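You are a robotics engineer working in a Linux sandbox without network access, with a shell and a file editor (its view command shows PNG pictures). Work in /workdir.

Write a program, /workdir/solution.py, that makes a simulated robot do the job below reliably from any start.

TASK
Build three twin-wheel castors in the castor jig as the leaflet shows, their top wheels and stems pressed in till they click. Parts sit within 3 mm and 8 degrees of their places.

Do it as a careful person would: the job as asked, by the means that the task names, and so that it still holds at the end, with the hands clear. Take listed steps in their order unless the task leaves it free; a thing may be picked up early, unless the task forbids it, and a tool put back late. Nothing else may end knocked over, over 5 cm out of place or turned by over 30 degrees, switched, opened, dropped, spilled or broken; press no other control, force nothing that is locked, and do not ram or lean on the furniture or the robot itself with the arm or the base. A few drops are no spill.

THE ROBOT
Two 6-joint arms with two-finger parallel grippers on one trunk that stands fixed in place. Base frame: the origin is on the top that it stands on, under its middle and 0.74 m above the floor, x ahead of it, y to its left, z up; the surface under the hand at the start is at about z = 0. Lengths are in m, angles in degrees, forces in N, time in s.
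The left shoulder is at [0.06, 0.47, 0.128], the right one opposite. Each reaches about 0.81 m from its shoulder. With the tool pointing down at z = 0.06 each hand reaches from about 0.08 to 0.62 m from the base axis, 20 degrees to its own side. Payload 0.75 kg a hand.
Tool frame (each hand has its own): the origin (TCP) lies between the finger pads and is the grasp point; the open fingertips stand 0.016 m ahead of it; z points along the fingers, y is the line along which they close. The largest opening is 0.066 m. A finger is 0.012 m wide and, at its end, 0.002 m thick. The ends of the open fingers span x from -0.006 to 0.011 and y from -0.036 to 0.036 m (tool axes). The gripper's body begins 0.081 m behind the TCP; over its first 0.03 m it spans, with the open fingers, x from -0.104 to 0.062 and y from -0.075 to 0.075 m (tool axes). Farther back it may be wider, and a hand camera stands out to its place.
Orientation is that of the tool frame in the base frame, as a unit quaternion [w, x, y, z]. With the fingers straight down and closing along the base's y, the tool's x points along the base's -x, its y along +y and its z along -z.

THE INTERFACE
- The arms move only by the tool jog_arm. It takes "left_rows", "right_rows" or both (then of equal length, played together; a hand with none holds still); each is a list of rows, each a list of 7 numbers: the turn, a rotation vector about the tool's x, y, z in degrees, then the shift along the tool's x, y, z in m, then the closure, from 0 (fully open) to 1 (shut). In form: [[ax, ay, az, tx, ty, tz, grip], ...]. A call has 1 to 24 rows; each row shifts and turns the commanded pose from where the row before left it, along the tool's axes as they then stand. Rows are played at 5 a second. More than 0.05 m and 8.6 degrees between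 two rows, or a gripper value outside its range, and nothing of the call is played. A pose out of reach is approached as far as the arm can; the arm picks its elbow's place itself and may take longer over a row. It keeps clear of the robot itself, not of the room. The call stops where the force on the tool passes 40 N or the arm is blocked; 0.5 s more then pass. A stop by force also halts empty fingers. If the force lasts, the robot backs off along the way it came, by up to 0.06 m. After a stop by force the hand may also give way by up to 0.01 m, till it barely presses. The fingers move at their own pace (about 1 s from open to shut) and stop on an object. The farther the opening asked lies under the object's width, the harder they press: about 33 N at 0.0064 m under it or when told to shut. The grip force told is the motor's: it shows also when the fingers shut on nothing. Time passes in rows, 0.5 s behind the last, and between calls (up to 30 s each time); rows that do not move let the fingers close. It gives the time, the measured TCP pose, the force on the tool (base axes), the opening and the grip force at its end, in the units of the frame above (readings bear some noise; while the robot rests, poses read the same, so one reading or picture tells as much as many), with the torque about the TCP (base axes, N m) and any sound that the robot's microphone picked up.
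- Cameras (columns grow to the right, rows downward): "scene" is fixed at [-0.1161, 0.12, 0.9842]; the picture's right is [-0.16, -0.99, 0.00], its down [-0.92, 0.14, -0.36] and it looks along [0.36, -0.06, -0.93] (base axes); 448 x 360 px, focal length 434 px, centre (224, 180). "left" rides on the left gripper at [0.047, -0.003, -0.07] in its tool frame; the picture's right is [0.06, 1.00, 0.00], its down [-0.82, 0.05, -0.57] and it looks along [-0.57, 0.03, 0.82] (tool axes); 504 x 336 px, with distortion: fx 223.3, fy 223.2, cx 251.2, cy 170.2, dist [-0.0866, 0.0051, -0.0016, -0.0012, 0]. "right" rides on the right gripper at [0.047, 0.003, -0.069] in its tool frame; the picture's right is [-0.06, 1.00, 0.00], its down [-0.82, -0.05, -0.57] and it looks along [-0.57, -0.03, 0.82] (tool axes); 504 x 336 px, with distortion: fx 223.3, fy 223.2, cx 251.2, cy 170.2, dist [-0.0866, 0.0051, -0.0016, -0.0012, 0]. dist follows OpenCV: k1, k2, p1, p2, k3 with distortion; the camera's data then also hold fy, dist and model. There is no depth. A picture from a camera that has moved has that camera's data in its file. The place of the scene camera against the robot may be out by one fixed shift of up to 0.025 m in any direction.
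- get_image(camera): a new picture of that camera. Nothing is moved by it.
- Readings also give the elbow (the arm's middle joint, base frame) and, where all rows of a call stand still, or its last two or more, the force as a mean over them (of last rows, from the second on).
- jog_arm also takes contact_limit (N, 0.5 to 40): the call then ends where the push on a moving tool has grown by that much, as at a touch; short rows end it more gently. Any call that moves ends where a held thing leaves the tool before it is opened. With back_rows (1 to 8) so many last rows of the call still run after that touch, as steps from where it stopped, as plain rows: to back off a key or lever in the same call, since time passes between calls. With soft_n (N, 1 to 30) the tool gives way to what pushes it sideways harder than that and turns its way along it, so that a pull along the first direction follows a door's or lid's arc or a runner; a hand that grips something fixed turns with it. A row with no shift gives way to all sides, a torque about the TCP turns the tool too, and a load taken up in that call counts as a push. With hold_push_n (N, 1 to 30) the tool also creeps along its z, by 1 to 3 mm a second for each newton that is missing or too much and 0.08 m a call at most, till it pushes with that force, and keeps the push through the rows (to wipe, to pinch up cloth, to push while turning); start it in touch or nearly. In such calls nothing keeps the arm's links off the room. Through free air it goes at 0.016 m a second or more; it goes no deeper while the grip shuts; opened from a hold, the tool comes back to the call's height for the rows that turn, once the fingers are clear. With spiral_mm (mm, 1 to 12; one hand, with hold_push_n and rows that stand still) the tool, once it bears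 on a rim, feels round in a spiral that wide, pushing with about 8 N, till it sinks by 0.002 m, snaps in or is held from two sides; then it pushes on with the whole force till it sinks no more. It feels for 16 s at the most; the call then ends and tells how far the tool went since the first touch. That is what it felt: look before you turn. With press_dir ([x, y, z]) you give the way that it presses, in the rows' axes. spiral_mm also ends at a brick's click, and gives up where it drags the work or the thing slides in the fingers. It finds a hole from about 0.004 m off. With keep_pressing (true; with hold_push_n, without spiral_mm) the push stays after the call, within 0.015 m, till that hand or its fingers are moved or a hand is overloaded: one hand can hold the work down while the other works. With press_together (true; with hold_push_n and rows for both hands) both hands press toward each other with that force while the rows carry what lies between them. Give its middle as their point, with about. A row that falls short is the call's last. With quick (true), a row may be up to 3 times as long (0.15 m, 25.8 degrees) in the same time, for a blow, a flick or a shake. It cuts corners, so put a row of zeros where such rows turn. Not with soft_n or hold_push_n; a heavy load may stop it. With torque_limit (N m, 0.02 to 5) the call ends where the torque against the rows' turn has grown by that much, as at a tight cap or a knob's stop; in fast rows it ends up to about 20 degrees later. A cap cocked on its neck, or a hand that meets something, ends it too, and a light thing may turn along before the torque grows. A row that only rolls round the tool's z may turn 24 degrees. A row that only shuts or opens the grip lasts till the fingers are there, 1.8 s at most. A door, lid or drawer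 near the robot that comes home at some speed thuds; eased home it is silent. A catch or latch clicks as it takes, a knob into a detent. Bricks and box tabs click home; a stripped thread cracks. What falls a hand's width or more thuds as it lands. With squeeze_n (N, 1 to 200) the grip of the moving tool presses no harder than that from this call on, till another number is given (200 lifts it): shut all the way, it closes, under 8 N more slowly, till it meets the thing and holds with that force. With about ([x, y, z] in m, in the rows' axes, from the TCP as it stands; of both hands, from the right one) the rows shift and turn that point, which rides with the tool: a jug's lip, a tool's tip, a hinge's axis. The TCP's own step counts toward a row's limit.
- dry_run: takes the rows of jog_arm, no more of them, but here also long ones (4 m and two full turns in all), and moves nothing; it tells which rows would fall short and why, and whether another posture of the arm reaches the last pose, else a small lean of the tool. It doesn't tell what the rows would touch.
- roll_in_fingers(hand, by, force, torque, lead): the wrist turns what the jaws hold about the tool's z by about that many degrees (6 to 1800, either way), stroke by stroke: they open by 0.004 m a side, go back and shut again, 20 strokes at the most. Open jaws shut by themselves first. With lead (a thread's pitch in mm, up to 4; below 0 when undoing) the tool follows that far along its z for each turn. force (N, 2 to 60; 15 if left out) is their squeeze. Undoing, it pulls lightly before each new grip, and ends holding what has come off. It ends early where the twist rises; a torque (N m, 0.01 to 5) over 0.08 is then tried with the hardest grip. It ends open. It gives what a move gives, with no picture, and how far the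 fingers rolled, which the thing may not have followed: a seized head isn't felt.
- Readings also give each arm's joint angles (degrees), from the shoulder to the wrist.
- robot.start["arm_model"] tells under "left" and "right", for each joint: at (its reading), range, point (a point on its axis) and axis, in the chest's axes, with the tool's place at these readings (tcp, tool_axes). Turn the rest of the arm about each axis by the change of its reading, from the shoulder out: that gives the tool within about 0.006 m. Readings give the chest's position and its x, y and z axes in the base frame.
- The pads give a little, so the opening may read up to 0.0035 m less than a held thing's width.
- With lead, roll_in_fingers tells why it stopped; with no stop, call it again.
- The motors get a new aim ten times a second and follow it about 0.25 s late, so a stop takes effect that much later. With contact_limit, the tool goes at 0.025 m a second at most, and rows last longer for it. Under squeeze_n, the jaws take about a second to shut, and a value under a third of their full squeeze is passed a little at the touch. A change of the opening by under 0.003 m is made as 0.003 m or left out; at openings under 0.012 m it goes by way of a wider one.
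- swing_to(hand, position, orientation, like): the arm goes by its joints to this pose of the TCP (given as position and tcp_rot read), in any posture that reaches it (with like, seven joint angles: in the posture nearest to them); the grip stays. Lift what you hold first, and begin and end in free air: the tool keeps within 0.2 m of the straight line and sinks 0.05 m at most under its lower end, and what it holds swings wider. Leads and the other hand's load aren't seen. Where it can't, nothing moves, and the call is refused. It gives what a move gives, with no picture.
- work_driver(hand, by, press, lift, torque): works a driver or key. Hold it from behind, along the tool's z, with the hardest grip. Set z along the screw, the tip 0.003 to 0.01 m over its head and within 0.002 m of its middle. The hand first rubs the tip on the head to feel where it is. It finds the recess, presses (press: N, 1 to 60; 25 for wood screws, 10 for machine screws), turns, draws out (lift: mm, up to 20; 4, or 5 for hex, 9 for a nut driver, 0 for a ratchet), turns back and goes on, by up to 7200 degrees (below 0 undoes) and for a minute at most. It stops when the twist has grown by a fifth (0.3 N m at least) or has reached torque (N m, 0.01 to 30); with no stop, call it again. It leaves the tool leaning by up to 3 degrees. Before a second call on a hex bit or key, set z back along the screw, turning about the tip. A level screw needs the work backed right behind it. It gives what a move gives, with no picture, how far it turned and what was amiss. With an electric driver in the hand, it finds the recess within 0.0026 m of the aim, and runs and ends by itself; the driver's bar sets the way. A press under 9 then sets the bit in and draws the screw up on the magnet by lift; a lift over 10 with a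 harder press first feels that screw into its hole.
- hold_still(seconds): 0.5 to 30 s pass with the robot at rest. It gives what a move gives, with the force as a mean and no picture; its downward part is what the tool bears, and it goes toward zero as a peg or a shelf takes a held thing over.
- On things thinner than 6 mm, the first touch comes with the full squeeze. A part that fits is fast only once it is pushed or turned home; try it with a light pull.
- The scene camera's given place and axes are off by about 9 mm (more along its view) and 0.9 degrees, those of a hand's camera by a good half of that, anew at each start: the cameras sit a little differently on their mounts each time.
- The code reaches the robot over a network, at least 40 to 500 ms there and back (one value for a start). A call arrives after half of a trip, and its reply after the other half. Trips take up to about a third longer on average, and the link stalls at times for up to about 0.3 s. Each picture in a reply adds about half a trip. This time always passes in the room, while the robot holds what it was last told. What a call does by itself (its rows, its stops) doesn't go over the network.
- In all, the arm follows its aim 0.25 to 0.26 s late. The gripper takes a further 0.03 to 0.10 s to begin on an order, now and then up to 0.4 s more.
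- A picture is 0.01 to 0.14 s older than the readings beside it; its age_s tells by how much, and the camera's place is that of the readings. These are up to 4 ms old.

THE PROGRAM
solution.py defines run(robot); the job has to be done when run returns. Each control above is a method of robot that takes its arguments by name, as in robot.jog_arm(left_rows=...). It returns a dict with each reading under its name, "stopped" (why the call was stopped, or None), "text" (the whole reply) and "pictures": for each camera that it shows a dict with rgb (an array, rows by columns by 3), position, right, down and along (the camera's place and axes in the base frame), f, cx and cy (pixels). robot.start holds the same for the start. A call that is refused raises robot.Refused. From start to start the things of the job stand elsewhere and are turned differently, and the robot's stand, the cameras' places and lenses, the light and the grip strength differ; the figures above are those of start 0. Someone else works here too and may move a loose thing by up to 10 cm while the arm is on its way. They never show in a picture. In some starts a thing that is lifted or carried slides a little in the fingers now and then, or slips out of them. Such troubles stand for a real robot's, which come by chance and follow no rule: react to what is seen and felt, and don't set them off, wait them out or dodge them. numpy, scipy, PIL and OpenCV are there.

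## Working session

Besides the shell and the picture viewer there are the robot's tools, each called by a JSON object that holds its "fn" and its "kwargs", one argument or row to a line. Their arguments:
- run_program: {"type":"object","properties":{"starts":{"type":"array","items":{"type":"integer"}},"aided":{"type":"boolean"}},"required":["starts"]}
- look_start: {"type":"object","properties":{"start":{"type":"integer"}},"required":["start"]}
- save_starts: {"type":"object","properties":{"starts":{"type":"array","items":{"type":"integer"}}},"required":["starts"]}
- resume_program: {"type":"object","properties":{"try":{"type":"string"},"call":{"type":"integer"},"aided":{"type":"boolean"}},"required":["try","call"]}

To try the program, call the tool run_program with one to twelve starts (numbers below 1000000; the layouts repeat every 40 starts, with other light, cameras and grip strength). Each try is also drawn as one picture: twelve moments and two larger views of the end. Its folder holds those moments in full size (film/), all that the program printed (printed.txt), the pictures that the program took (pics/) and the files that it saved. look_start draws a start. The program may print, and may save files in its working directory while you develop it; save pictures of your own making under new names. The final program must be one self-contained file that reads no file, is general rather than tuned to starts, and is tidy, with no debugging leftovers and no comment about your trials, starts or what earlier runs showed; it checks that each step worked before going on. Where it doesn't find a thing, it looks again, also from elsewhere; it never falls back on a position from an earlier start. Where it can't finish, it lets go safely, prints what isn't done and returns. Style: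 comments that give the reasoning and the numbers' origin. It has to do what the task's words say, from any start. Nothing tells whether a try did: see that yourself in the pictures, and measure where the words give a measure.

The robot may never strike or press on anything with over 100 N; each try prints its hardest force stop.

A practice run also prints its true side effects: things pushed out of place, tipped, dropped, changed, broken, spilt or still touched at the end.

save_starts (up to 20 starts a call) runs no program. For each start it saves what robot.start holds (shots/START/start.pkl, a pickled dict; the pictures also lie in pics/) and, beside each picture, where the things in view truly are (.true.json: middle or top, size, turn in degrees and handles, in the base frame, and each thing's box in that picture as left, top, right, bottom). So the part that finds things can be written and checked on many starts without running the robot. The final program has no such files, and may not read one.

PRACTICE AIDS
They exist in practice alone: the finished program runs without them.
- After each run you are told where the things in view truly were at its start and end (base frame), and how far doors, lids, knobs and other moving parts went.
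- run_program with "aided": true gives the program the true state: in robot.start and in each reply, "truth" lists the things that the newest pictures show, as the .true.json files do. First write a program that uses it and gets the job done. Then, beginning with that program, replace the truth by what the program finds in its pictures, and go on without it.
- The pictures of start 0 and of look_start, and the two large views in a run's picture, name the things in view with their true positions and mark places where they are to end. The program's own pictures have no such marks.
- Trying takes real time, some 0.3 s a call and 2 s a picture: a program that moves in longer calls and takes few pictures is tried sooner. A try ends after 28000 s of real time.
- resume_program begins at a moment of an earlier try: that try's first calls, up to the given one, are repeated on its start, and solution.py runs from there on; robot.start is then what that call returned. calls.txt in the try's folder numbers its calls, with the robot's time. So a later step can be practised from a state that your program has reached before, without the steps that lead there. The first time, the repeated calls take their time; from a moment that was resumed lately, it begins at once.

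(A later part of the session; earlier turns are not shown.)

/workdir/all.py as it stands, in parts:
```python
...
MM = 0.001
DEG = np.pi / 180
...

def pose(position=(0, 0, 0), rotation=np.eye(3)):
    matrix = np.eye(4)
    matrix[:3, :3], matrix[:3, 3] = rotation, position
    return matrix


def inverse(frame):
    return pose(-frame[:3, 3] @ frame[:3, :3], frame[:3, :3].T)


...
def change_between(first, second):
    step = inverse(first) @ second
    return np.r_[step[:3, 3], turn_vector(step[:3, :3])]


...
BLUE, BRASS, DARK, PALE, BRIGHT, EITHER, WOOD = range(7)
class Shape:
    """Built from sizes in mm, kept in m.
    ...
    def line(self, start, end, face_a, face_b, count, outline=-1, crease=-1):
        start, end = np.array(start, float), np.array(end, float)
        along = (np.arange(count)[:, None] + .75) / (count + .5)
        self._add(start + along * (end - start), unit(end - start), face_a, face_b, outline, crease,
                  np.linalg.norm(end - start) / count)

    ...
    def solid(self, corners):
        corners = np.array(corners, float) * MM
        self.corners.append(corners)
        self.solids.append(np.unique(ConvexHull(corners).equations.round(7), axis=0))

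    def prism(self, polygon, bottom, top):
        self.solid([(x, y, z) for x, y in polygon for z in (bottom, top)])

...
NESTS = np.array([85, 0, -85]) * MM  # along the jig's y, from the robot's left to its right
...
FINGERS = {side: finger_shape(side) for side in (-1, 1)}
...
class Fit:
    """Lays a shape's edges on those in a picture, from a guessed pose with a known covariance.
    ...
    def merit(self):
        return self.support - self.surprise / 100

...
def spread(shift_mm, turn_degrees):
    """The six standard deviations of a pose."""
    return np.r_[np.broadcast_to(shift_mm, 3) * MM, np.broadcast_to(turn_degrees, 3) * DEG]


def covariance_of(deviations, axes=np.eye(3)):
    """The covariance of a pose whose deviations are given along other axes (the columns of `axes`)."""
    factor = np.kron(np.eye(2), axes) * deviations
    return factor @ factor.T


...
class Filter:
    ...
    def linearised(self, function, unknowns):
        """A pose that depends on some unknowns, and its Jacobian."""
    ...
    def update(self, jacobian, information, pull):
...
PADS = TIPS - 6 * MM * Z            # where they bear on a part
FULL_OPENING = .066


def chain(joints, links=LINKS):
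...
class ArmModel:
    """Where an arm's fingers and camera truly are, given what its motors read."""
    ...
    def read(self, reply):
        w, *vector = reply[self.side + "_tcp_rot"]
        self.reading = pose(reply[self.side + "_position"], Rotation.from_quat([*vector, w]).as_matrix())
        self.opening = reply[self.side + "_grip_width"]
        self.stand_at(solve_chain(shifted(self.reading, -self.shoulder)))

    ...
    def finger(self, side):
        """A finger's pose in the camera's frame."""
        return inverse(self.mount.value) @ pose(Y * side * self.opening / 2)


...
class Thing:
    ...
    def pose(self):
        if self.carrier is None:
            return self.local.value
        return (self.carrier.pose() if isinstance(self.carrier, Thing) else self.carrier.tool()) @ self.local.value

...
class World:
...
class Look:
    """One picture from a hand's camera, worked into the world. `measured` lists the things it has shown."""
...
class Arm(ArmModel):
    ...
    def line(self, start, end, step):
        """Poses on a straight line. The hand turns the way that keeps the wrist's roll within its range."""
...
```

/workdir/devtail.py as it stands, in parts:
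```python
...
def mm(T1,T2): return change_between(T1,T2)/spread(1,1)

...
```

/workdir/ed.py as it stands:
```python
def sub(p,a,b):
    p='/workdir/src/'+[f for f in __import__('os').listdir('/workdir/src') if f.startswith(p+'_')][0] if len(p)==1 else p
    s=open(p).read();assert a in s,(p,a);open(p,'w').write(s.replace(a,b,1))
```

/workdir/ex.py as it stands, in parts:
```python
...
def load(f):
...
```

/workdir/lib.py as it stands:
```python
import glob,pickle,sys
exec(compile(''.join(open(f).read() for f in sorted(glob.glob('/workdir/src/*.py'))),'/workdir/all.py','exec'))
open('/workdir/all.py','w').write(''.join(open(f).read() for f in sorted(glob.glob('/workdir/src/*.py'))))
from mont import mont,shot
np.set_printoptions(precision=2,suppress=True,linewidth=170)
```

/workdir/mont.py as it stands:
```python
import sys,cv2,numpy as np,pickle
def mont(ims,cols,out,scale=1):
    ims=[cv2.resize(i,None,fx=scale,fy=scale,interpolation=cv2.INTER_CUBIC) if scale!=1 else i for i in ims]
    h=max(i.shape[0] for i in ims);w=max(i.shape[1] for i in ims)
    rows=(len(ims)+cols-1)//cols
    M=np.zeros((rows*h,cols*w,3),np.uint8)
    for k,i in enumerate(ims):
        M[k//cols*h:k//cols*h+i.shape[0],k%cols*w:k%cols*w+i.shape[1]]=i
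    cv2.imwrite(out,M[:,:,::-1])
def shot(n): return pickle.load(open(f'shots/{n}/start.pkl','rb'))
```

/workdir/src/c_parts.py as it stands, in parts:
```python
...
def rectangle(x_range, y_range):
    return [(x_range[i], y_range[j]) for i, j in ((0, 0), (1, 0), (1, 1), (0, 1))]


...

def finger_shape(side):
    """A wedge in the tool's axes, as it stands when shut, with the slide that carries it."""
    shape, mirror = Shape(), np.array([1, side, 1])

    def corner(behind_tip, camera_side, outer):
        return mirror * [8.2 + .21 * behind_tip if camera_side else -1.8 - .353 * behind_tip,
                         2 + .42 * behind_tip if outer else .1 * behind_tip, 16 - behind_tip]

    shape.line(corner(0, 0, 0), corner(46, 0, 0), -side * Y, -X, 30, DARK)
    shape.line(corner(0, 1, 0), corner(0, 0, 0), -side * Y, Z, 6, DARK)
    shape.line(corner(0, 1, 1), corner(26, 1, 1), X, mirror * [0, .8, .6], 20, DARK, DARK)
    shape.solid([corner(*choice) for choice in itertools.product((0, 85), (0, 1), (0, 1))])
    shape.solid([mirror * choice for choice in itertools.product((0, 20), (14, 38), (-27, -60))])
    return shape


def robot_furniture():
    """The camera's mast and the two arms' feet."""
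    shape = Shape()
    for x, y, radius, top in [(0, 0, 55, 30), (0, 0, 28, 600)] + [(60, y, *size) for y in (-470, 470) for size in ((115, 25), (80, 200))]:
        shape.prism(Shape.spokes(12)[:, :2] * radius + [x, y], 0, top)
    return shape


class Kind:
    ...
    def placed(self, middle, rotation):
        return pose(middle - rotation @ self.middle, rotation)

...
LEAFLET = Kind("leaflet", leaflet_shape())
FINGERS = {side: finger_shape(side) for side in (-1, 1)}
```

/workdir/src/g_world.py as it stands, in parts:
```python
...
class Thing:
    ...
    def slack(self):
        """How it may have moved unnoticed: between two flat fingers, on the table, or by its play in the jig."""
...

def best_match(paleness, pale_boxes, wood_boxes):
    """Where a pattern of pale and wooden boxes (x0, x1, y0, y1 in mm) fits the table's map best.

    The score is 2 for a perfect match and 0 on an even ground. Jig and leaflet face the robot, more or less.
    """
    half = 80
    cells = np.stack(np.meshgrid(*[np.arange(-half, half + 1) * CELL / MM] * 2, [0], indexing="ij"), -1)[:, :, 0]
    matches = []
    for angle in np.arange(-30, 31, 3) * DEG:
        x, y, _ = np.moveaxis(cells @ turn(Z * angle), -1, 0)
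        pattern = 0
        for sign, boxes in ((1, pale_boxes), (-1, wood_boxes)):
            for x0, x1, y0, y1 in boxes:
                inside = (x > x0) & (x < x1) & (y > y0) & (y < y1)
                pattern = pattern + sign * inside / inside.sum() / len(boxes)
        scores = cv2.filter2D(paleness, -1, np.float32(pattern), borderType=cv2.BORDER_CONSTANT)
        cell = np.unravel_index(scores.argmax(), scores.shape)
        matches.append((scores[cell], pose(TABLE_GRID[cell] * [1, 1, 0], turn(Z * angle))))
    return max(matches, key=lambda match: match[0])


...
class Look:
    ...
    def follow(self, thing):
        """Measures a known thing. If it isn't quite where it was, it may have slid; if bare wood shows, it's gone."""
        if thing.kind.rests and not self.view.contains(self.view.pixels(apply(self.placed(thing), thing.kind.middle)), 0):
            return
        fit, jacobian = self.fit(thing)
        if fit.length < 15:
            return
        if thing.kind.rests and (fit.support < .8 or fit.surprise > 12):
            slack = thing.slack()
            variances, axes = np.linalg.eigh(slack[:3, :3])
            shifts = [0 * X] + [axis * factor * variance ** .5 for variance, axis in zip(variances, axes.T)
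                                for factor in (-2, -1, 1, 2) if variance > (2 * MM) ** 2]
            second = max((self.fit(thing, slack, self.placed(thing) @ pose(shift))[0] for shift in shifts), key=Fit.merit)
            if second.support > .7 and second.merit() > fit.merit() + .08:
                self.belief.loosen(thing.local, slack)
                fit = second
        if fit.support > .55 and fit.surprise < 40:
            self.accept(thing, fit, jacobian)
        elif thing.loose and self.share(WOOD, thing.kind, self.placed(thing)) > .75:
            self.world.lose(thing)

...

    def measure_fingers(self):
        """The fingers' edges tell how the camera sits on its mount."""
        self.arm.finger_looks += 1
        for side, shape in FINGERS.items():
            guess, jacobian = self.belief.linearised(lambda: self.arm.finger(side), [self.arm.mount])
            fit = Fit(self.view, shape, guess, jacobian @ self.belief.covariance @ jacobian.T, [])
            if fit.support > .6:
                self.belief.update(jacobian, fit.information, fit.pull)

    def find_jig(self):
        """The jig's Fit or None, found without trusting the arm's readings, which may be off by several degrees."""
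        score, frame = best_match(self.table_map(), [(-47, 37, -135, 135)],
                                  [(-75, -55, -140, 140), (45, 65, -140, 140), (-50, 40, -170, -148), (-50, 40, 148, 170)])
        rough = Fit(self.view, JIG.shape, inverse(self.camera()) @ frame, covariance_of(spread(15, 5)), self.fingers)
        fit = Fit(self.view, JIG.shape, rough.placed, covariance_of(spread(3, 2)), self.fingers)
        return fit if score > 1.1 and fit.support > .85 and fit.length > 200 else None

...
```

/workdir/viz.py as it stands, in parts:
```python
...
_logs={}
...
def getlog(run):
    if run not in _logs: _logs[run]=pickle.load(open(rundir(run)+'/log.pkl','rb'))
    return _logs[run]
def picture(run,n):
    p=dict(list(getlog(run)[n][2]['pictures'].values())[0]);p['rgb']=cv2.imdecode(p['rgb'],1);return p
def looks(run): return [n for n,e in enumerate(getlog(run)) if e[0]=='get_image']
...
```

```bash
cd /workdir && cp -r src src_bak5 && cat viz.py sv.py devtail.py sm.sh; ls runs | tail -30; nproc
```

```text
from lib import *
def draw(look,sc=2,rot=True):
    v=look.view;im=cv2.resize(np.clip(v.rgb,0,255).astype(np.uint8),None,fx=sc,fy=sc,interpolation=cv2.INTER_CUBIC)
    items=[(t.kind,look.placed(t),t) for t in look.world.things]
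    for k,P,t in items:
        f=Fit.__new__(Fit);f.doubtful_below=-1;f.view=v;f.shape=k.shape;f.placed=P;f.blockers=look.blockers(k,P,t) if t else []
        for u in f.edges(True)[0]: cv2.circle(im,tuple(((u+.5)*sc*16-8).astype(int)),14,(0,255,0) if t in look.measured else (255,255,0) if t is None else(255,0,0),-1,cv2.LINE_AA,4)
    for c in cv2.findContours(look.behind_fingers.astype(np.uint8),1,1)[0]: cv2.polylines(im,[(c*sc).astype(np.int32)],True,(255,0,255))
    return np.rot90(im,2).copy() if rot else im
def show(world):
    for t in world.things:
        P=t.pose();ax=P[:3,2] if t.kind is STEM else P[:3,0]
        print(' ',t.kind.name,(P[:3,3]/MM).round(1),round(heading(ax)/DEG,1),(np.sqrt(np.diag(world.belief.covariance)[t.local.rows])/spread(1,1)).round(2),round(t.evidence))
def showarm(a):
    print(a.side,'off',a.offsets.value/DEG,'sag',a.sag.value[1:5]/DEG,'links',(a.links.value-LINKS)/MM,'\n base',change_between(pose(a.shoulder),a.base.value)/spread(1,1),'hand',change_between(pose(),a.hand.value)/spread(1,1),'mount',a.mount.value[:3,3]/MM)
def crop(look,kind,P,t=None,size=400,margin=1.25,dots=True,mat=False):
    v=look.view;c=apply(P,kind.middle);u=v.pixels(c);r=margin*kind.radius/c[2]*223;sc=size/2/r
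    M=np.array([[sc,0,size/2-u[0]*sc],[0,sc,size/2-u[1]*sc]])
    src=np.array([[0,0,255],[255,200,0],[0,0,0],[255,255,255],[0,0,0],[150,100,50]],np.uint8)[v.materials] if mat else np.clip(v.rgb,0,255).astype(np.uint8)
    im=cv2.warpAffine(src,M,(size,size),flags=cv2.INTER_CUBIC)
    if dots:
        f=Fit.__new__(Fit);f.doubtful_below=-1;f.view=v;f.shape=kind.shape;f.placed=P;f.blockers=look.blockers(kind,P,t)
        px,n,k,_,_=f.edges(True)
        if len(px):
            o,s=v.find_edges(px,n,k,2)
            for p,oo,ss,kk in zip(px,o,s,k): cv2.circle(im,tuple(((p@M[:,:2].T+M[:,2])*16).astype(int)),14 if kk==EITHER else 24,(0,255,0) if abs(oo)<1 and ss>3 else (255,0,0),-1,cv2.LINE_AA,4)
    return np.rot90(im,2).copy()
import lib,io,zlib,os
def loads(b):
    class U(pickle.Unpickler):
        def persistent_load(s,k):
            if k=='Rec': return type('Rec',(),{'__setstate__':lambda s,d:None})
            return getattr(lib,k[:-6]).shape if k.endswith('.shape') else getattr(lib,k)
    return U(io.BytesIO(zlib.decompress(b))).load()
_logs={}
def rundir(run): return run if '/' in run else sorted(glob.glob(f'/workdir/runs/{run}*'))[0]
def getlog(run):
    if run not in _logs: _logs[run]=pickle.load(open(rundir(run)+'/log.pkl','rb'))
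    return _logs[run]
def picture(run,n):
    p=dict(list(getlog(run)[n][2]['pictures'].values())[0]);p['rgb']=cv2.imdecode(p['rgb'],1);return p
def looks(run): return [n for n,e in enumerate(getlog(run)) if e[0]=='get_image']
def relook(run,n,take=True):
    arm=loads(open(rundir(run)+'/look_%04d.bin'%n,'rb').read());lk=Look(arm.world,arm,picture(run,n))
    if take:
        if arm.world.jig: lk.take_in()
    return lk
def label(im,t): cv2.putText(im,str(t),(4,18),0,.6,(255,255,0),2);return im
def near(run,n,dots=True,box=(130,10,380,200),sc=2):
    lk=relook(run,n);x0,y0,x1,y1=box
    im=draw(lk,sc,False) if dots else cv2.resize(np.clip(lk.view.rgb,0,255).astype(np.uint8),None,fx=sc,fy=sc,interpolation=cv2.INTER_CUBIC)
    return label(np.rot90(im[y0*sc:y1*sc,x0*sc:x1*sc],2).copy(),n)
def raw(run,n,box=(150,10,350,170),sc=2.5):
    x0,y0,x1,y1=box;im=np.clip(View(picture(run,n)).rgb*1.2,0,255).astype(np.uint8)[y0:y1,x0:x1]
    return label(np.rot90(cv2.resize(im,None,fx=sc,fy=sc,interpolation=cv2.INTER_CUBIC),2).copy(),n)
if __name__=='__main__':
    run=sys.argv[1];ims=[]
    for a in sys.argv[2:]:
        ims.append(raw(run,int(a[1:])) if a[0]=='c' else label(draw(relook(run,int(a[1:])),1),a) if a[0]=='f' else label(np.rot90(picture(run,int(a[1:]))['rgb'],2).copy(),a) if a[0]=='r' else near(run,abs(int(a)),a[0]!='-'))
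    mont(ims,min(3,len(ims)),'/workdir/v/a.png')
# offline replay of the opening survey
from viz import *
from viz import _logs
from multiprocessing import Pool
class FakeRobot:
    def __init__(s,d): s.start=getlog(d)[0][2]
def survey(d,upto=6):
    job=Job(FakeRobot(d));log=getlog(d);S=[];w=job.world;ns=looks(d);L=[]
    first=int([l for l in open(d+'/printed.txt') if l.startswith('== plan') or l.startswith('DROP')][0].split('call')[-1].split()[0].replace('DROP','40'))
    for n in range(1,min(first,ns[upto-1]+1)):
        name,k,rep=log[n]
        if name=='get_image':
            a=job.arms[k['camera']=='right'];lk=Look(w,a,picture(d,n));L.append(lk)
            if not w.jig:
                f=lk.find_jig();S+=[(lk,f)] if f else []
                if len(S)==6: w.calibrate(S)
            else: lk.take_in()
        else: job.arms[(k.get('hand') or ('left' if 'left_rows' in k else 'right'))=='right'].read(rep)
    T=log[0][2].get('truth');_logs.clear()
    return job,L,T
RUNS=sorted(glob.glob('runs/02[3-6]*'))
def one(d):
    job,L,T=survey(d,16);w=job.world;t=[t for t in T if t['name']=='leaflet'][0]
    return d[-2:]+' %s %d %s'%(w.leaflet and ((w.leaflet.middle()-t['centre'])/MM).round()[:2].astype(int),len(L),''.join(str(len(w.loose(k))) for k in SEATS))
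if __name__=='__main__':
    print(' | '.join(Pool(2).map(one,RUNS,1)))


import pickle,time,copy
np.set_printoptions(precision=2,suppress=True,linewidth=170)
class Rec:
    def __init__(s,robot): s.r=robot;s.start=robot.start;s.Refused=robot.Refused;s.log=[('start',{},{k:v for k,v in robot.start.items() if k!='pictures'})]
    def __getattr__(s,name):
        if name.startswith('__'): raise AttributeError(name)
        def f(**k):
            r=getattr(s.r,name)(**k);q=dict(r)
            if q.get('pictures'): q['pictures']={c:{**p,'rgb':cv2.imencode('.png',p['rgb'])[1]} for c,p in q['pictures'].items()}
            s.log.append((name,k,q));return r
        return f
    def __getstate__(s): return {}
    def __setstate__(s,d): pass
def run(robot):
    rec=Rec(robot)
    try: main(rec)
    except Exception:
        import traceback;print(traceback.format_exc(),'\n'*3000)
    finally: pickle.dump(rec.log,open('log.pkl','wb'))
import io,zlib
def _glob(): 
    g={k:v for k,v in globals().items() if isinstance(v,Kind) or (isinstance(v,type) and v.__module__==Kind.__module__)}
    for k,v in list(g.items()):
        if isinstance(v,Kind): g[k+'.shape']=v.shape
    return g
def dumps(o):
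    ids={id(v):k for k,v in _glob().items()};f=io.BytesIO()
    class P(pickle.Pickler):
        def persistent_id(s,x): return ids.get(id(x))
    P(f).dump(o);return zlib.compress(f.getvalue(),1)
def loads(b):
    g=_glob()
    class U(pickle.Unpickler):
        def persistent_load(s,k): return g[k]
    return U(io.BytesIO(zlib.decompress(b))).load()
def checkpoint(job,name):
    n=len(job.arms[0].robot.log)-1;open('ck_%s.bin'%name,'wb').write(dumps(job));print('CHECKPOINT',name,'call',n+getattr(job,'base',0))
def restore(robot,path,call=0):
    job=loads(open(path,'rb').read());job.base=call
    for a in job.arms: a.robot=robot
    return job
_look=Arm.look
def look(self,*a,**k):
    n=len(self.robot.log);open('look_%04d.bin'%n,'wb').write(dumps(self));lk=_look(self,*a,**k);lk.n=n;return lk
Arm.look=look
def mm(T1,T2): return change_between(T1,T2)/spread(1,1)

_st=Arm.steer
def steer(self,target,tol,point,push=np.zeros(3)):
    r=_st(self,target,tol,point,push)
    if VERBOSE: print('    steer',len(self.robot.log)-1,(-self.error(target,point)/spread(1,1)).round(1),''.join(str(i) for i in range(6) if r[i]!=0),'push',round(np.linalg.norm(push)),self.reply[self.side+'_wrist_force'],'z %.1f x %.1f'%(apply(self.tool(),point)[2]/MM,apply(self.tool(),point)[0]/MM),self.reply.get('heard',''))
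    return r
Arm.steer=steer;VERBOSE=True
_look2=Arm.look
def look2(self,*a,**k):
    L=self.held.local.value.copy() if self.held else None
    lk=_look2(self,*a,**k)
    print('  look',lk.n,self.side,' '.join(t.kind.name[:2]+('*' if t.carrier else '') for t in lk.measured),('held %s %.1f'%((np.r_[(self.held.local.value-L)[:3,3],turn_vector(self.held.local.value[:3,:3]@L[:3,:3].T)]/spread(1,1)).round(1),self.opening/MM)) if self.held else '')
    return lk
Arm.look=look2
_ch=Planner.choose
def choose(self,kind,castors):
    t0=time.process_time();p=_ch(self,kind,castors);print('== plan',kind.name,p[0].pose()[:2,3]/MM,p[1].name,p[2].side,GRASPS[kind].index(p[3]) if p[3] in GRASPS[kind] else '?','%.1fs'%(time.process_time()-t0),'call',len(p[2].robot.log));return p
Planner.choose=choose

_sl=Insertion.slide
def slide(self,*a):
    _sl(self,*a)
    if self.gap()>SEATS[self.thing.kind].sure: print('miss%.0f'%(self.gap()/MM))
Insertion.slide=slide

_ex=Job.examine
def examine(self,thing):
    n=len(self.arms[0].robot.log);seated=not thing.loose;_ex(self,thing);log=self.arms[0].robot.log
    if seated and not thing.loose and thing in self.world.things: print('chk%d'%sum(e[0]=='get_image' for e in log[n:]));return
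    key={'axle wheel':'axle','top wheel':'snap'}.get(thing.kind.name,thing.kind.name)
    ts=[t for e in log[n:] for t in e[2].get('truth',[]) if key in t['name']];s=''
    if ts:
        t=min(ts,key=lambda t:np.linalg.norm(t['centre']-thing.middle()));s='/%d,z%d,e%.0f'%(t['tilt'],t['centre'][2]/MM,np.linalg.norm(t['centre']-thing.middle())/MM)
    print('EX@%d(%s%s)'%(n,('%.0f'%(np.arccos(np.clip(thing.pose()[2,2],-1,1))/DEG)+'a'*thing.askew) if thing in self.world.things else 'none',s))
Job.examine=examine
_fp=free_pose
def free_pose(thing,looks):
    if looks: open('ex_%04d.bin'%looks[0].n,'wb').write(dumps((thing,[(l.world,l.arm,l.joints,l.n) for l in looks])))
    return _fp(thing,looks)
_sd=Job.set_down
def set_down(self,arm): print('T@%d'%len(arm.robot.log));_sd(self,arm)
Job.set_down=set_down
#!/bin/bash
# short summary: plans are folded into one line
for r in "$@"; do for d in runs/$r*; do echo "## $d"; grep -v '^$' $d/printed.txt | grep -v '^    \|^  look\|^CHECK' | sed -E 's/^== plan (...)[a-z ]*\[.*\] (.)[a-z]* (.)[a-z]* ([0-9?]+) .*call ([0-9]+)/\1:\3\4>\2@\5/; s/^DONE.*sim ([0-9]+)/✓/; s/Setback: the //' | grep -v "^/nix\|File \"/nix\|scipy" | cut -c1-120 | tr '\n' ' '; echo; done; done
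025_start24
025_start26
026_start23
026_start25
026_start27
026_start29
027_start2
027_start28
027_start30
027_start31
027_start32
027_start33
027_start34
027_start35
027_start36
027_start37
027_start38
027_start39
028_start44
028_start47
028_start48
028_start54
028_start58
028_start59
028_start60
028_start71
028_start72
028_start73
028_start74
028_start78
2
```

```bash
cd /workdir && cat lib.py | head -20; ls shots | wc -l; ls runs | wc -l; cat > fg0.py <<'E'
from viz import *
from viz import _logs
out=[]
for d in sorted(glob.glob('runs/02[0-9]*')):
    try: log=getlog(d)
    except Exception as e: continue
    if not os.path.exists(d+'/look_%04d.bin'%(looks(d)+[0])[0]): _logs.clear();continue
    op={'left':0,'right':0};got={'left':[],'right':[]}
    for n,(name,k,rep) in enumerate(log[:60]):
        for s in op: op[s]=rep.get(s+'_grip_width',op[s])
        if name=='get_image' and op[k['camera']]>.0657 and len(got[k['camera']])<4:
            got[k['camera']].append((op[k['camera']],list(rep['pictures'].values())[0]))
    for s in got:
        if len(got[s])>2: out.append((d,s,got[s]))
    _logs.clear()
pickle.dump(out,open('fg.pkl','wb'));print(len(out))
E
python fg0.py
cat > fg1.py <<'E'
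from viz import *
D=pickle.load(open('fg.pkl','rb'));R=[]
for d,side,pics in D:
    w=World();a=ArmModel(side,w.belief);m0=a.mount.value.copy();s=''
    for op,p in pics:
        p=dict(p);p['rgb']=cv2.imdecode(p['rgb'],1);a.opening=op;lk=Look(w,a,p)
    sup=[Fit(lk.view,sh,a.finger(sd),covariance_of(spread(.2,.1)),[]).support for sd,sh in FINGERS.items()]
    R.append(np.r_[(a.mount.value-m0)[:3,3]/MM*[1,a.sign,1],mm(m0,a.mount.value)[3:] if 0 else change_between(m0,a.mount.value)[3:]/DEG,sup])
R=np.array(R);ok=R[:,6:].min(1)>.7
print(ok.sum(),len(R));print(R[ok].mean(0),R[ok].std(0),R[ok].min(0),R[ok].max(0),sep='\n')
for i in np.flatnonzero(~ok): print(D[i][:2],R[i])
E
python fg1.py
```

```text
import glob,pickle,sys
exec(compile(''.join(open(f).read() for f in sorted(glob.glob('/workdir/src/*.py'))),'/workdir/all.py','exec'))
open('/workdir/all.py','w').write(''.join(open(f).read() for f in sorted(glob.glob('/workdir/src/*.py'))))
from mont import mont,shot
np.set_printoptions(precision=2,suppress=True,linewidth=170)
40
80
108
105 108
[-0.15 -0.87  0.87 -0.33  0.09  0.04  0.96  0.97]
[3.69 2.9  5.36 0.31 0.37 0.29 0.07 0.05]
[-11.09  -8.06 -11.48  -1.18  -0.69  -0.62   0.73   0.75]
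[ 8.25  6.06 10.52  0.31  0.93  0.71  1.    1.  ]
('runs/024_start15', 'left') [-4.89  4.29 -1.28 -0.25  0.47 -0.38  0.67  1.  ]
('runs/024_start18', 'left') [-0.39  1.53  4.33 -0.47  0.6  -0.21  0.67  0.94]
('runs/028_start60', 'left') [-12.41   5.47  32.04   0.15   0.24  -0.09   0.09   0.58]
```

```bash
cd /workdir && cat > fg2.py <<'E'
from viz import *
from viz import _logs
D=pickle.load(open('fg.pkl','rb'));R=[]
for d,side,pics in D[-24:]:
    w=World();a=ArmModel(side,w.belief);m0=a.mount.value.copy();s=''
    for op,p in pics:
        p=dict(p);p['rgb']=cv2.imdecode(p['rgb'],1);a.opening=op;lk=Look(w,a,p)
    log=getlog(d);n=[n for n in looks(d) if log[n][1]['camera']==side][0];b=ArmModel(side,w.belief);b.read(log[n-1][2]);p=picture(d,n)
    G=inverse(b.reading)@pose(p['position'],np.array([p['right'],p['down'],p['along']]).T)
    print(d[-2:],side[0],(a.mount.value-m0)[:3,3]/MM,(G-m0)[:3,3]/MM,change_between(m0,G)[3:]/DEG);_logs.clear()
E
python fg2.py
```

```text
44 l [-0.42 -5.05 -1.08] [ 0.35  0.53 -0.19] [ 0.01  0.08 -0.06]
44 r [-2.48 -0.6   0.47] [ 0.49 -0.13  0.08] [-0.04  0.13 -0.05]
47 l [-4.85 -1.65  1.71] [ 0.68  1.09 -0.32] [-0.07 -0.09 -0.14]
47 r [-0.65  2.89  3.71] [ 0.38 -0.4   0.39] [-0.16 -0.01 -0.04]
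48 l [ 2.82 -0.32 -4.95] [-0.3   0.04 -0.31] [ 0.06 -0.04  0.02]
48 r [ 2.   -2.41  0.81] [0.43 0.11 0.08] [-0.03  0.03 -0.02]
54 l [ 4.6   2.36 -3.92] [-0.33  0.17 -0.41] [ 0.   -0.07  0.01]
54 r [-3.75  2.38 -2.12] [0.23 0.23 0.3 ] [-0.08  0.11  0.11]
58 l [ 2.93 -2.06  2.98] [ 0.56  0.99 -0.2 ] [ 0.01 -0.01 -0.08]
58 r [ 3.32  2.49 -7.98] [ 0.57 -0.54  0.28] [-0.11  0.1  -0.07]
59 l [-4.24  1.17  6.07] [ 0.24  0.64 -0.21] [-0.03 -0.08 -0.02]
59 r [ 0.97  1.54 -3.95] [ 0.18 -0.78  0.38] [-0.09  0.04  0.04]
60 l [-12.41   5.47  32.04] [ 0.5   0.56 -0.4 ] [-0.    0.02  0.04]
60 r [ 5.2  -1.22 -6.71] [ 0.33 -0.54  0.29] [-0.11  0.02  0.03]
71 l [-4.17  4.36  8.47] [-0.19  0.53 -0.28] [ 0.    0.1  -0.08]
71 r [ 0.71  4.1  -1.07] [ 0.19 -0.13  0.18] [-0.07  0.07  0.01]
72 l [-3.83 -0.66  8.76] [ 0.62  0.55 -0.22] [-0.04 -0.04 -0.03]
72 r [ 4.96  1.27 -9.37] [ 0.09 -0.43  0.08] [ 0.07 -0.02 -0.01]
73 l [ 1.74 -1.6   1.71] [-0.31 -0.29 -0.4 ] [-0.01 -0.06  0.1 ]
73 r [ 1.68 -1.45 -6.39] [0.43 0.03 0.3 ] [-0.04 -0.05  0.11]
74 l [ 4.13 -5.3  -4.51] [-0.42 -0.14 -0.31] [-0.    0.11 -0.03]
74 r [2.57 0.57 4.85] [0.49 0.09 0.3 ] [-0.01  0.02  0.07]
78 l [-2.17 -2.11  3.5 ] [ 0.52 -0.38 -0.28] [-0.03 -0.08 -0.01]
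78 r [-7.03 -4.36  0.57] [ 0.23 -0.55  0.59] [-0.11 -0.16  0.04]
```

```bash
cd /workdir && python - <<'E'
import pickle
exec(open('fg1.py').read());pickle.dump(R,open('fgR.pkl','wb'))
from ed import sub
s=open('src/c_parts.py').read();a=s.index('def finger_shape');b=s.index('def robot_furniture')
s=s[:a]+'''def fingers_shape(sides, opening=0):
    """Wedges in the tool's axes, each with the slide that carries it."""
    shape = Shape()

    def corner(behind_tip, camera_side, outer):
        return (8.2 + .21 * behind_tip if camera_side else -1.8 - .353 * behind_tip,
                side * (opening / 2 + (2 + .42 * behind_tip if outer else .1 * behind_tip)), 16 - behind_tip)

    for side in sides:
        shape.line(corner(0, 0, 0), corner(46, 0, 0), -side * Y, -X, 30, DARK)
        shape.line(corner(0, 1, 0), corner(0, 0, 0), -side * Y, Z, 6, DARK)
        shape.line(corner(0, 1, 1), corner(26, 1, 1), X, (0, .8 * side, .6), 20, DARK, DARK)
        shape.solid([corner(*choice) for choice in itertools.product((0, 85), (0, 1), (0, 1))])
        shape.prism(rectangle((0, 20), side * (opening / 2 + np.array([14, 38]))), -60, -27)
    return shape


'''+s[b:]
s=s.replace('FINGERS = {side: finger_shape(side) for side in (-1, 1)}','FULL_OPENING = .066\nFINGERS = {side: fingers_shape([side]) for side in (-1, 1)}\nOPEN_FINGERS = fingers_shape((-1, 1), FULL_OPENING / MM)')
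open('src/c_parts.py','w').write(s)
sub('f','FULL_OPENING = .066\n','')
s=open('src/g_world.py').read();a=s.index('    def measure_fingers');b=s.index('    def find_jig')
s=s[:a]+'''    def measure_fingers(self):
        """The open fingers' edges tell how the camera sits on its mount."""
        guess, jacobian = self.belief.linearised(lambda: inverse(self.arm.mount.value), [self.arm.mount])
        covariance = jacobian @ self.belief.covariance @ jacobian.T
        fit = max((Fit(self.view, OPEN_FINGERS, guess, covariance, [], guess @ pose(shift)) for shift in trial_shifts(covariance)),
                  key=Fit.merit)
        if fit.merit() > .6:
            self.belief.update(jacobian, fit.information, fit.pull)
            self.arm.finger_looks += 1

'''+s[b:]
s=s.replace('''            variances, axes = np.linalg.eigh(slack[:3, :3])
            shifts = [0 * X] + [axis * factor * variance ** .5 for variance, axis in zip(variances, axes.T)
                                for factor in (-2, -1, 1, 2) if variance > (2 * MM) ** 2]
            second = max((self.fit(thing, slack, self.placed(thing) @ pose(shift))[0] for shift in shifts), key=Fit.merit)
''','''            second = max((self.fit(thing, slack, self.placed(thing) @ pose(shift))[0] for shift in trial_shifts(slack)), key=Fit.merit)
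''')
s=s.replace('''def best_match(''','''def trial_shifts(covariance):
    """Where to start a fit from, for a place so uncertain that the nearest edges may be the wrong ones."""
    variances, axes = np.linalg.eigh(covariance[:3, :3])
    return [0 * X] + [axis * factor * variance ** .5 for variance, axis in zip(variances, axes.T)
                      for factor in (-2, -1, 1, 2) if variance > (2 * MM) ** 2]


def best_match(''')
open('src/g_world.py','w').write(s)
E
cat >> fg1.py <<'E'
R0=pickle.load(open('fgR.pkl','rb'));dd=(R-R0)[abs(R-R0).max(1)<15];print('diff',dd.mean(0),dd.std(0),abs(dd).max(0),sep='\n')
E
sed -i 's/^    sup=/    if a.finger_looks<len(pics): print(d,side,a.finger_looks,len(pics))\n    sup=/' fg1.py; time python fg1.py
```

```text
105 108
[-0.15 -0.87  0.87 -0.33  0.09  0.04  0.96  0.97]
[3.69 2.9  5.36 0.31 0.37 0.29 0.07 0.05]
[-11.09  -8.06 -11.48  -1.18  -0.69  -0.62   0.73   0.75]
[ 8.25  6.06 10.52  0.31  0.93  0.71  1.    1.  ]
('runs/024_start15', 'left') [-4.89  4.29 -1.28 -0.25  0.47 -0.38  0.67  1.  ]
('runs/024_start18', 'left') [-0.39  1.53  4.33 -0.47  0.6  -0.21  0.67  0.94]
('runs/028_start60', 'left') [-12.41   5.47  32.04   0.15   0.24  -0.09   0.09   0.58]
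107 108
[-0.08 -1.05  0.91 -0.32  0.08  0.05  0.96  0.97]
[3.72 3.05 5.35 0.3  0.4  0.29 0.07 0.05]
[-11.12 -10.02 -11.51  -1.16  -0.74  -0.64   0.72   0.75]
[ 8.32  5.99 10.43  0.3   0.99  0.71  1.    1.  ]
('runs/024_start15', 'left') [-4.86  4.31 -1.4  -0.23  0.45 -0.39  0.67  1.  ]
diff
[ 0.   -0.11 -0.04  0.   -0.01  0.01  0.   -0.  ]
[0.05 0.06 0.09 0.01 0.06 0.03 0.01 0.  ]
[0.11 0.25 0.19 0.03 0.11 0.06 0.05 0.02]
real	0m19.723s
user	0m19.757s
sys	0m0.152s
```

```bash
cd /workdir && cat pr.py ts.py end.py pp.sh; grep -n "plan stem" -A75 runs/028_start78/printed.txt | grep -v '^[0-9]*-$' | sed -n 1,62p | cut -c1-170
```

```text
from lib import *
from collections import Counter
C=[Counter() for _ in range(4)]
for d in [d for r in sys.argv[1:] for d in sorted(glob.glob(f'runs/{r}*'))]:
    log=pickle.load(open(d+'/log.pkl','rb'))
    if 'truth' not in log[0][2]: continue
    for n,(name,k,r) in enumerate(log):
        if name!='jog_arm' or r.get('heard')!='snap': continue
        s='left' if 'left_rows' in k else 'right'
        if r[s+'_grip_width']>.02: continue
        m=next(i for i in range(n,n+20) if log[i][2][s+'_grip_width']>.015);p=np.array(r[s+'_position'])
        for c,i in zip(C,(n,n+1,m-1,m+1)):
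            T=log[i][2]['truth'];t,y=[min([t for t in T if key in t['name']],key=lambda t:np.linalg.norm(t['centre']-p-[.04,-.018,0])) for key in('snap','yoke')]
            c['%+d/%d/%d'%((round(t['centre'][0]/MM)+45)%100-50,t['tilt'],abs(y['tilt']-90))]+=1
for c in C: print(' '.join('%s:%d'%x for x in c.most_common()))
# truth of the thing nearest the tool, in the read tool frame
from lib import *
run=sys.argv[1];a,b=map(int,sys.argv[2:4]);key=sys.argv[4]
log=pickle.load(open(sorted(glob.glob(f'runs/{run}*'))[0]+'/log.pkl','rb'))
for n in range(a,b):
    name,k,r=log[n]
    if name!='jog_arm': continue
    s='left' if 'left_rows' in k else 'right';w,*v=r[s+'_tcp_rot'];T=pose(r[s+'_position'],Rotation.from_quat([*v,w]).as_matrix())
    ts=[t for t in r.get('truth',[]) if key in t['name']]
    if not ts: continue
    t=min(ts,key=lambda t:np.linalg.norm(t['centre']-T[:3,3]))
    print(n,len(k[s+'_rows']),'w%.1f'%(r[s+'_grip_width']/MM),np.array(t['centre'])/MM,t['yaw'],t['tilt'],'in tool',(apply(inverse(T),t['centre'])/MM).round(),r.get('heard') or '',r['stopped'] or '')
# last known truth of every part near the jig, relative to its nest
from lib import *
for d in [d for r in sys.argv[1:] for d in sorted(glob.glob(f'runs/{r}*'))]:
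    log=pickle.load(open(d+'/log.pkl','rb'));T=log[-1][2].get('truth') or log[-2][2].get('truth')
    if not T: continue
    st=[t['centre'] for t in log[0][2]['truth'] if 'stem' in t['name']];jx=round((st[0][0]+.068)/.005)*.005;jy=round((max(s[1] for s in st)+.215)/.05)*.05;bad=[]
    for t in T:
        k=t['name'].split()[-1] if 'wheel' not in t['name'] else t['name'][:4]
        if k=='leaflet': continue
        o=dict(axle=(0,0,33),bush=(0,0,35),yoke=(-12.4,0,35),snap=(0,0,52),stem=(-40.4,18,34))[k]
        e=min((np.array(t['centre'])/MM-o-[jx/MM,(jy+n)/MM,0] for n in NESTS),key=np.linalg.norm);a=t['yaw']+90 if k in('yoke','stem') else 0;tl=min(t['tilt']%90,-t['tilt']%90)
        if np.linalg.norm(e)>2.05 or abs(a)>3 or tl>1 or abs(e[2])>.5: bad.append('%s %s %d %d'%(k,e.round(1).tolist(),a,tl))
    print(d[5:],len(T),'; '.join(bad))
#!/bin/bash
# pp.sh RUN from to
grep -v '^$' $(ls -d runs/$1*|head -1)/printed.txt | awk -v a=$2 -v b=$3 '($1=="steer"||$1=="look"){n=$2} n>=a&&n<=b' | grep -v CHECK | sed -E 's/ +/ /g; s/\[ /[/g; s/steer //' | cut -c1-140
274:== plan stem [ 232.27 -353.11] middle right 0 0.6s call 365
275-  look 366 right ji le st st st 
276-    steer 369 [-0.7  0.8  0.  -0.1  0.6 -0.6] 134 push 0 [-4.0, -2.1, 1.5] z 12.6 x 229.3 
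277-  look 370 right le st st st 
278-    steer 371 [-0.   0.4 -0.3 -0.2  0.5 -0.4] 34 push 0 [-2.8, -2.2, -0.9] z 12.3 x 230.1 
279-  look 373 right st st st* held [-0.   0.  -0.2  0.  -0.5 -0.1] 14.5
280-CHECKPOINT 374 call 374
281-  look 376 right ji le yo* to* st* held [ 0.  -0.  -0.  -0.   0.1  0.1] 14.5
282-    steer 377 [ 1.9  0.6  2.5  1.2 -0.6 -0.6] 0134 push 0 [0.0, -1.3, -5.2] z 37.2 x 258.7 
283-    steer 378 [ 0.9  0.1  1.8  0.9 -0.5 -0.5] 0134 push 0 [0.1, -3.5, 1.2] z 36.5 x 257.7 
284-    steer 379 [-0.9  0.6  0.4  0.8 -0.4 -0.4] 134 push 0 [-2.1, -6.3, 0.5] z 35.1 x 255.9 
285-    steer 380 [-0.2 -0.8 -0.6  1.1  0.3 -0. ] 01345 push 0 [-4.0, -10.6, 0.3] z 34.1 x 261.2 
286-    steer 381 [-1.2  0.6  0.1  1.7 -0.4  0.1] 0134 push 0 [-0.9, 0.5, -2.0] z 34.9 x 265.4 
287-    steer 382 [-0.6  0.9  0.4  2.5 -0.5 -0.4] 0134 push 0 [-2.6, -4.6, 1.1] z 35.2 x 270.3 
288-    steer 383 [-0.1 -1.   0.1 -0.7 -0.4  0. ] 1234 push 0 [-4.7, -10.6, 0.1] z 34.9 x 273.7 
289-  look 387 right ji le yo* to* 
290-CHECKPOINT 387 call 387
291-  look 389 right ji le yo* to* 
292-    steer 390 [-0.9  0.4 -1.2 -0.1  0.   0.6] 1234 push 0 [-0.2, 2.0, 4.1] z 40.1 x 243.2 
293-    steer 391 [-0.9  0.5  0.1 -0.8  0.2  0.5] 0134 push 0 [0.4, 0.9, 3.7] z 28.4 x 243.3 
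294-  look 392 right ji le yo* to* st* 
295-    steer 394 [ 2.  -1.4  0.9  2.8 -0.1 -0.3] 01345 push 0 [3.4, 6.3, -3.2] z 35.5 x 274.5 
296-    steer 395 [-0.7  0.9  0.3  2.9 -0.3  0.3] 0134 push 0 [-0.3, -2.6, 2.9] z 34.9 x 271.8 
297-    steer 396 [-0.8  0.9  0.2  2.9 -0.3  0.4] 34 push 0 [0.5, 1.2, 2.9] z 34.8 x 271.7 
298-    steer 397 [-0.9  0.8  0.3  2.7 -0.7  0.7] 34 push 0 [-0.6, -0.1, 2.6] z 34.9 x 271.6 
299-    steer 398 [ 1.6 -2.8  2.  -0.  -0.2 -0.3] 012345 push 1 [-5.2, -10.7, -0.8] z 36.6 x 274.2 
300-    steer 399 [ 4.1 -2.1  1.3 -0.1 -0.3 -0.4] 012345 push 2 [-6.6, -9.9, 1.2] z 35.9 x 279.3 
301-    steer 400 [ 0.4 -0.1  1.6  0.  -0.4  0.2] 012345 push 4 [-11.0, -10.4, 1.0] z 36.2 x 280.7 
302-    steer 401 [-0.7  0.1  1.  -0.4 -0.2  0.3] 012345 push 8 [-13.3, -7.9, 1.7] z 35.6 x 281.0 
303-    steer 402 [-0.5  0.4  0.3 -0.2 -0.2  0.1] 012345 push 9 [-10.1, 5.6, 7.6] z 34.9 x 281.6 
304-    steer 403 [-0.9  0.5 -0.2 -0.1 -0.2  0.1] 012345 push 11 [-9.5, 7.8, 8.2] z 34.4 x 281.7 
305-    steer 404 [-1.2  0.4 -0.5 -0.2 -0.2  0.1] 012345 push 13 [-17.3, -4.2, 5.5] z 34.1 x 281.5 
306-    steer 405 [-0.9  0.3 -0.6 -0.3 -0.2  0.1] 012345 push 14 [-14.1, 6.9, 7.2] z 34.0 x 281.6 
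307-    steer 406 [ 0.1  0.3 -0.4 -0.1 -0.5 -0.3] 012345 push 16 [-14.2, 9.2, 9.0] z 34.2 x 282.7 snap
308-    steer 407 [ 0.5 -0.7  4.  -0.1 -0.4  0.1] 012345 push 5 [-3.1, 7.3, -4.0] z 38.6 x 283.2 
309-  look 411 right ji le to* 
310-DONE stem real 572 cpu 39 sim 741
311-CHECKPOINT 411 call 411
312-  look 413 right ji le to* yo* yo* to* 
313-chk1
314-CHECKPOINT 413 call 413
315:== plan stem [ 231.8  -308.26] right right 0 0.4s call 414
316-  look 415 right le st st 
317-    steer 418 [-0.6 -0.1 -0.  -0.   0.5 -0.6] 134 push 0 [-5.4, -4.1, -0.5] z 12.6 x 229.1 
318-  look 419 right le st st 
319-  look 421 right le st st* held [-0.8  0.  -0.4 -0.   0.1  0.1] 14.5
320-CHECKPOINT 422 call 422
321-  look 424 right le to* yo* st* held [ 0.  -0.  -0.1 -0.   0.   0.1] 14.5
322-    steer 425 [ 0.5 -0.6  0.9  1.  -0.3 -0.8] 0134 push 0 [-2.0, -2.4, 1.6] z 36.0 x 258.6 
323-    steer 426 [-0.4  0.2 -0.4  0.7 -0.6 -0.5] 0134 push 0 [-2.1, -5.3, 0.8] z 34.7 x 257.7 
324-    steer 427 [-0.5 -1.2 -0.5  1.6  0.   0.2] 0345 push 0 [-4.6, -4.9, 0.3] z 34.6 x 262.7 
325-    steer 428 [-3.3  0.9 -0.1  2.1 -0.3  0.1] 034 push 0 [-6.4, -6.1, 0.7] z 35.0 x 265.0 
326-    steer 429 [-5.3  1.2 -0.1  2.2 -0.3 -0. ] 034 push 0 [-6.8, -6.0, 1.5] z 35.0 x 265.2 
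327-    steer 430 [ 4.7 -0.7  1.5  0.1 -0.3 -0.8] 012345 push 1 [-5.5, -8.4, -0.7] z 36.6 x 275.4 
328-  look 434 right ji le to* yo* st* 
329-CHECKPOINT 434 call 434
330-  look 436 right ji le to* yo* st st* 
331-    steer 437 [ 0.2  1.1  2.4 -0.2  0.6 -0.1] 0134 push 0 [-2.0, -5.8, 2.3] z 43.9 x 245.1 
332-    steer 438 [-0.8 -1.1 -3.7  1.3 -0.3  0.8] 234 push 0 [2.2, -0.2, 3.3] z 24.9 x 244.1 
333-    steer 439 [ 0.1  0.  -0.8  2.3 -0.2  0.2] 0134 push 0 [2.9, 9.5, -3.1] z 27.8 x 245.0 
334-  look 440 right ji le to* yo* st* 
335-    steer 442 [-1.4  1.   0.7  0.3  0.6  0.7] 012345 push 0 [-5.0, -7.0, 1.4] z 35.3 x 273.4 
```

```bash
cd /workdir && python end.py 027 028; cat > es.py <<'E'
from lib import *
R=[]
for d in [d for r in sys.argv[1:] for d in sorted(glob.glob(f'runs/{r}*'))]:
    log=pickle.load(open(d+'/log.pkl','rb'));T=log[-1][2].get('truth') or log[-2][2].get('truth')
    if not T: continue
    st=[t['centre'] for t in log[0][2]['truth'] if 'stem' in t['name']];jx=round((st[0][0]+.068)/.005)*.005;jy=round((max(s[1] for s in st)+.215)/.05)*.05
    for n in NESTS:
        row=[]
        for k,o in dict(axle=(0,0,33),bush=(0,0,35),yoke=(-12.4,0,35),snap=(0,0,52),stem=(-40.4,18,34)).items():
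            c=[(np.array(t['centre'])/MM-o-[jx/MM,(jy+n)/MM,0],t['yaw']+90) for t in T if k in t['name']]
            if not c: break
            e,a=min(c,key=lambda e:np.linalg.norm(e[0]));row+=[*e[:2]]+([a] if k in('yoke','stem') else [])
        if len(row)==12 and np.abs(row).max()<6: R.append(row)
R=np.array(R);print(len(R),R.mean(0),R.std(0),R.min(0),R.max(0),np.sort(np.hypot(R[:,9],R[:,10]))[-15:],sep='\n')
E
python es.py 027 028; python ts.py 028_start78 393 412 stem;python ts.py 028_start78 404 412 yoke; python ts.py 028_start78 404 412 snap
```

```text
027_start2 12 yoke [-0.6, -2.0, 0.0] 1 2
027_start28 14 
027_start30 14 
027_start31 14 stem [61.4, -119.0, -26.0] 1 7
027_start32 13 stem [-0.6, 0.0, 0.0] 1 2; stem [51.4, 115.0, -26.0] -41 7
027_start33 14 stem [52.4, -144.0, -26.0] 36 7; stem [102.4, -118.0, -26.0] 34 7
027_start34 11 yoke [-0.6, -2.0, 0.0] 1 0; stem [-27.6, -147.0, -13.0] 0 0; stem [-27.6, -194.0, -13.0] 0 0; snap [147.0, -133.0, -44.0] 0 0; stem [-27.6, -239.0, -13.0] 0 0
027_start35 15 axle [0.0, 0.0, 1.0] 0 3; bush [-1.0, 0.0, 2.0] 0 3; yoke [-1.6, -1.0, 1.0] 0 5; snap [-1.0, 0.0, 1.0] 0 3; stem [-1.6, -1.0, -1.0] -7 5
027_start36 12 yoke [0.4, -1.0, 0.0] 0 2; stem [0.4, 0.0, 0.0] 0 2
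027_start37 12 
027_start38 12 yoke [-1.6, -1.0, 0.0] 4 0; stem [-55.6, 12.0, -26.0] 40 7; stem [67.4, -173.0, -26.0] 33 7
027_start39 14 yoke [-1.6, 1.0, 0.0] 0 2; stem [-1.6, 1.0, 0.0] 0 2
028_start44 12 
028_start47 12 stem [1.4, 2.0, 0.0] -2 1
028_start48 15 
028_start54 12 
028_start58 15 yoke [0.4, 0.0, 0.0] -2 2; stem [1.4, 1.0, 0.0] -1 2
028_start59 12 axle [3.0, -2.0, 4.0] 0 10; yoke [2.4, 0.0, 2.0] -6 11; snap [0.0, 0.0, 3.0] 0 10; stem [-3.6, 3.0, -9.0] -14 22
028_start60 15 bush [65.0, 20.0, -27.0] 0 0; yoke [77.4, 59.0, -27.0] 14 0; axle [-119.0, 304.0, -12.0] 0 0; bush [74.0, -18.0, -27.0] 0 0; yoke [43.4, 197.0, -27.0] -9 0; bush [-92.0, 138.0, -27.0] 0 0; yoke [105.4, 323.0, -27.0] 27 0; snap [179.0, -289.0, -44.0] 0 0; stem [-27.6, -147.0, -13.0] 0 0; snap [-88.0, 3.0, -44.0] 0 0; stem [-27.6, -194.0, -13.0] 0 0; snap [-45.0, -368.0, -44.0] 0 0; stem [-27.6, -239.0, -13.0] 0 0
028_start71 15 
028_start72 12 
028_start73 15 
028_start74 14 stem [1.4, 2.0, 0.0] -1 1
028_start78 12 yoke [-0.6, -1.0, 0.0] -1 2; stem [2.4, 2.0, 0.0] -3 1; stem [-0.6, 0.0, 0.0] -1 2
26
[ 0.73  0.04  0.92 -0.12  0.52 -0.31 -0.23  0.69  0.04  0.67 -0.04 -0.08]
[0.44 0.19 0.27 0.51 0.42 0.54 0.75 0.46 0.19 0.59 0.76 0.87]
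[-0.   0.  -0.  -1.  -0.6 -1.  -2.  -0.   0.  -0.6 -1.  -2. ]
[1.  1.  1.  1.  1.4 1.  1.  1.  1.  1.4 2.  1. ]
[1.08 1.08 1.08 1.08 1.08 1.08 1.4  1.4  1.4  1.4  1.72 1.72 1.72 1.72 2.44]
393 3 w9.5 [257. -34.  33.] -88.0 96 in tool [-7. -8. 12.]  
394 2 w9.5 [259. -34.  35.] -90.0 90 in tool [-7. -8. 11.]  
395 2 w9.5 [256. -31.  34.] -89.0 90 in tool [-7. -7. 11.]  
396 2 w9.5 [256. -31.  34.] -89.0 90 in tool [-7. -7. 11.]  
397 2 w9.5 [256. -32.  34.] -89.0 90 in tool [-7. -8. 11.]  
398 2 w9.5 [259. -35.  36.] -90.0 90 in tool [-7. -7. 11.]  
399 2 w9.5 [264. -34.  35.] -90.0 90 in tool [-7. -7. 11.]  
400 2 w9.5 [265. -32.  35.] -90.0 90 in tool [-7. -7. 12.]  
401 2 w9.5 [266. -32.  35.] -90.0 90 in tool [-7. -7. 11.]  
402 2 w9.5 [266. -32.  34.] -90.0 91 in tool [-7. -7. 11.]  
403 2 w9.5 [266. -31.  34.] -90.0 92 in tool [-7. -7. 11.]  
404 2 w9.5 [266. -31.  34.] -90.0 92 in tool [-7. -6. 11.]  
405 2 w9.5 [266. -31.  34.] -90.0 93 in tool [-7. -6. 11.]  
406 2 w9.5 [267. -31.  34.] -90.0 93 in tool [-7. -6. 11.] snap 
407 2 w9.4 [267. -33.  38.] -90.0 90 in tool [-6. -7. 11.]  
408 2 w9.4 [266. -33.  38.] -90.0 90 in tool [-6. -7. 11.]  
409 3 w22.4 [264. -32.  34.] -91.0 92 in tool [-3. -5. 15.]  
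410 8 w22.4 [264. -32.  34.] -91.0 92 in tool [ 1. -4. 56.]  
404 2 w9.5 [294. -50.  35.] -92.0 92 in tool [-35. -26.  11.]  
405 2 w9.5 [294. -50.  35.] -92.0 92 in tool [-35. -25.  11.]  
406 2 w9.5 [294. -50.  35.] -92.0 92 in tool [-34. -26.  11.] snap 
407 2 w9.4 [295. -51.  37.] -91.0 89 in tool [-34. -26.  13.]  
408 2 w9.4 [294. -52.  37.] -90.0 89 in tool [-34. -26.  14.]  
409 3 w22.4 [292. -51.  35.] -91.0 92 in tool [-31. -24.  16.]  
410 8 w22.4 [292. -51.  35.] -91.0 92 in tool [-27. -23.  57.]  
404 2 w9.5 [306. -50.  52.] 73.0 0 in tool [-48. -26.  -5.]  
405 2 w9.5 [306. -50.  52.] 73.0 0 in tool [-48. -26.  -6.]  
406 2 w9.5 [306. -50.  52.] 73.0 0 in tool [-47. -25.  -5.] snap 
407 2 w9.4 [307. -51.  53.] 73.0 3 in tool [-47. -26.  -2.]  
408 2 w9.4 [307. -52.  53.] 74.0 3 in tool [-48. -26.  -2.]  
409 3 w22.4 [305. -50.  52.] 74.0 0 in tool [-45. -24.  -1.]  
410 8 w22.4 [305. -50.  52.] 74.0 0 in tool [-41. -22.  41.]  
```

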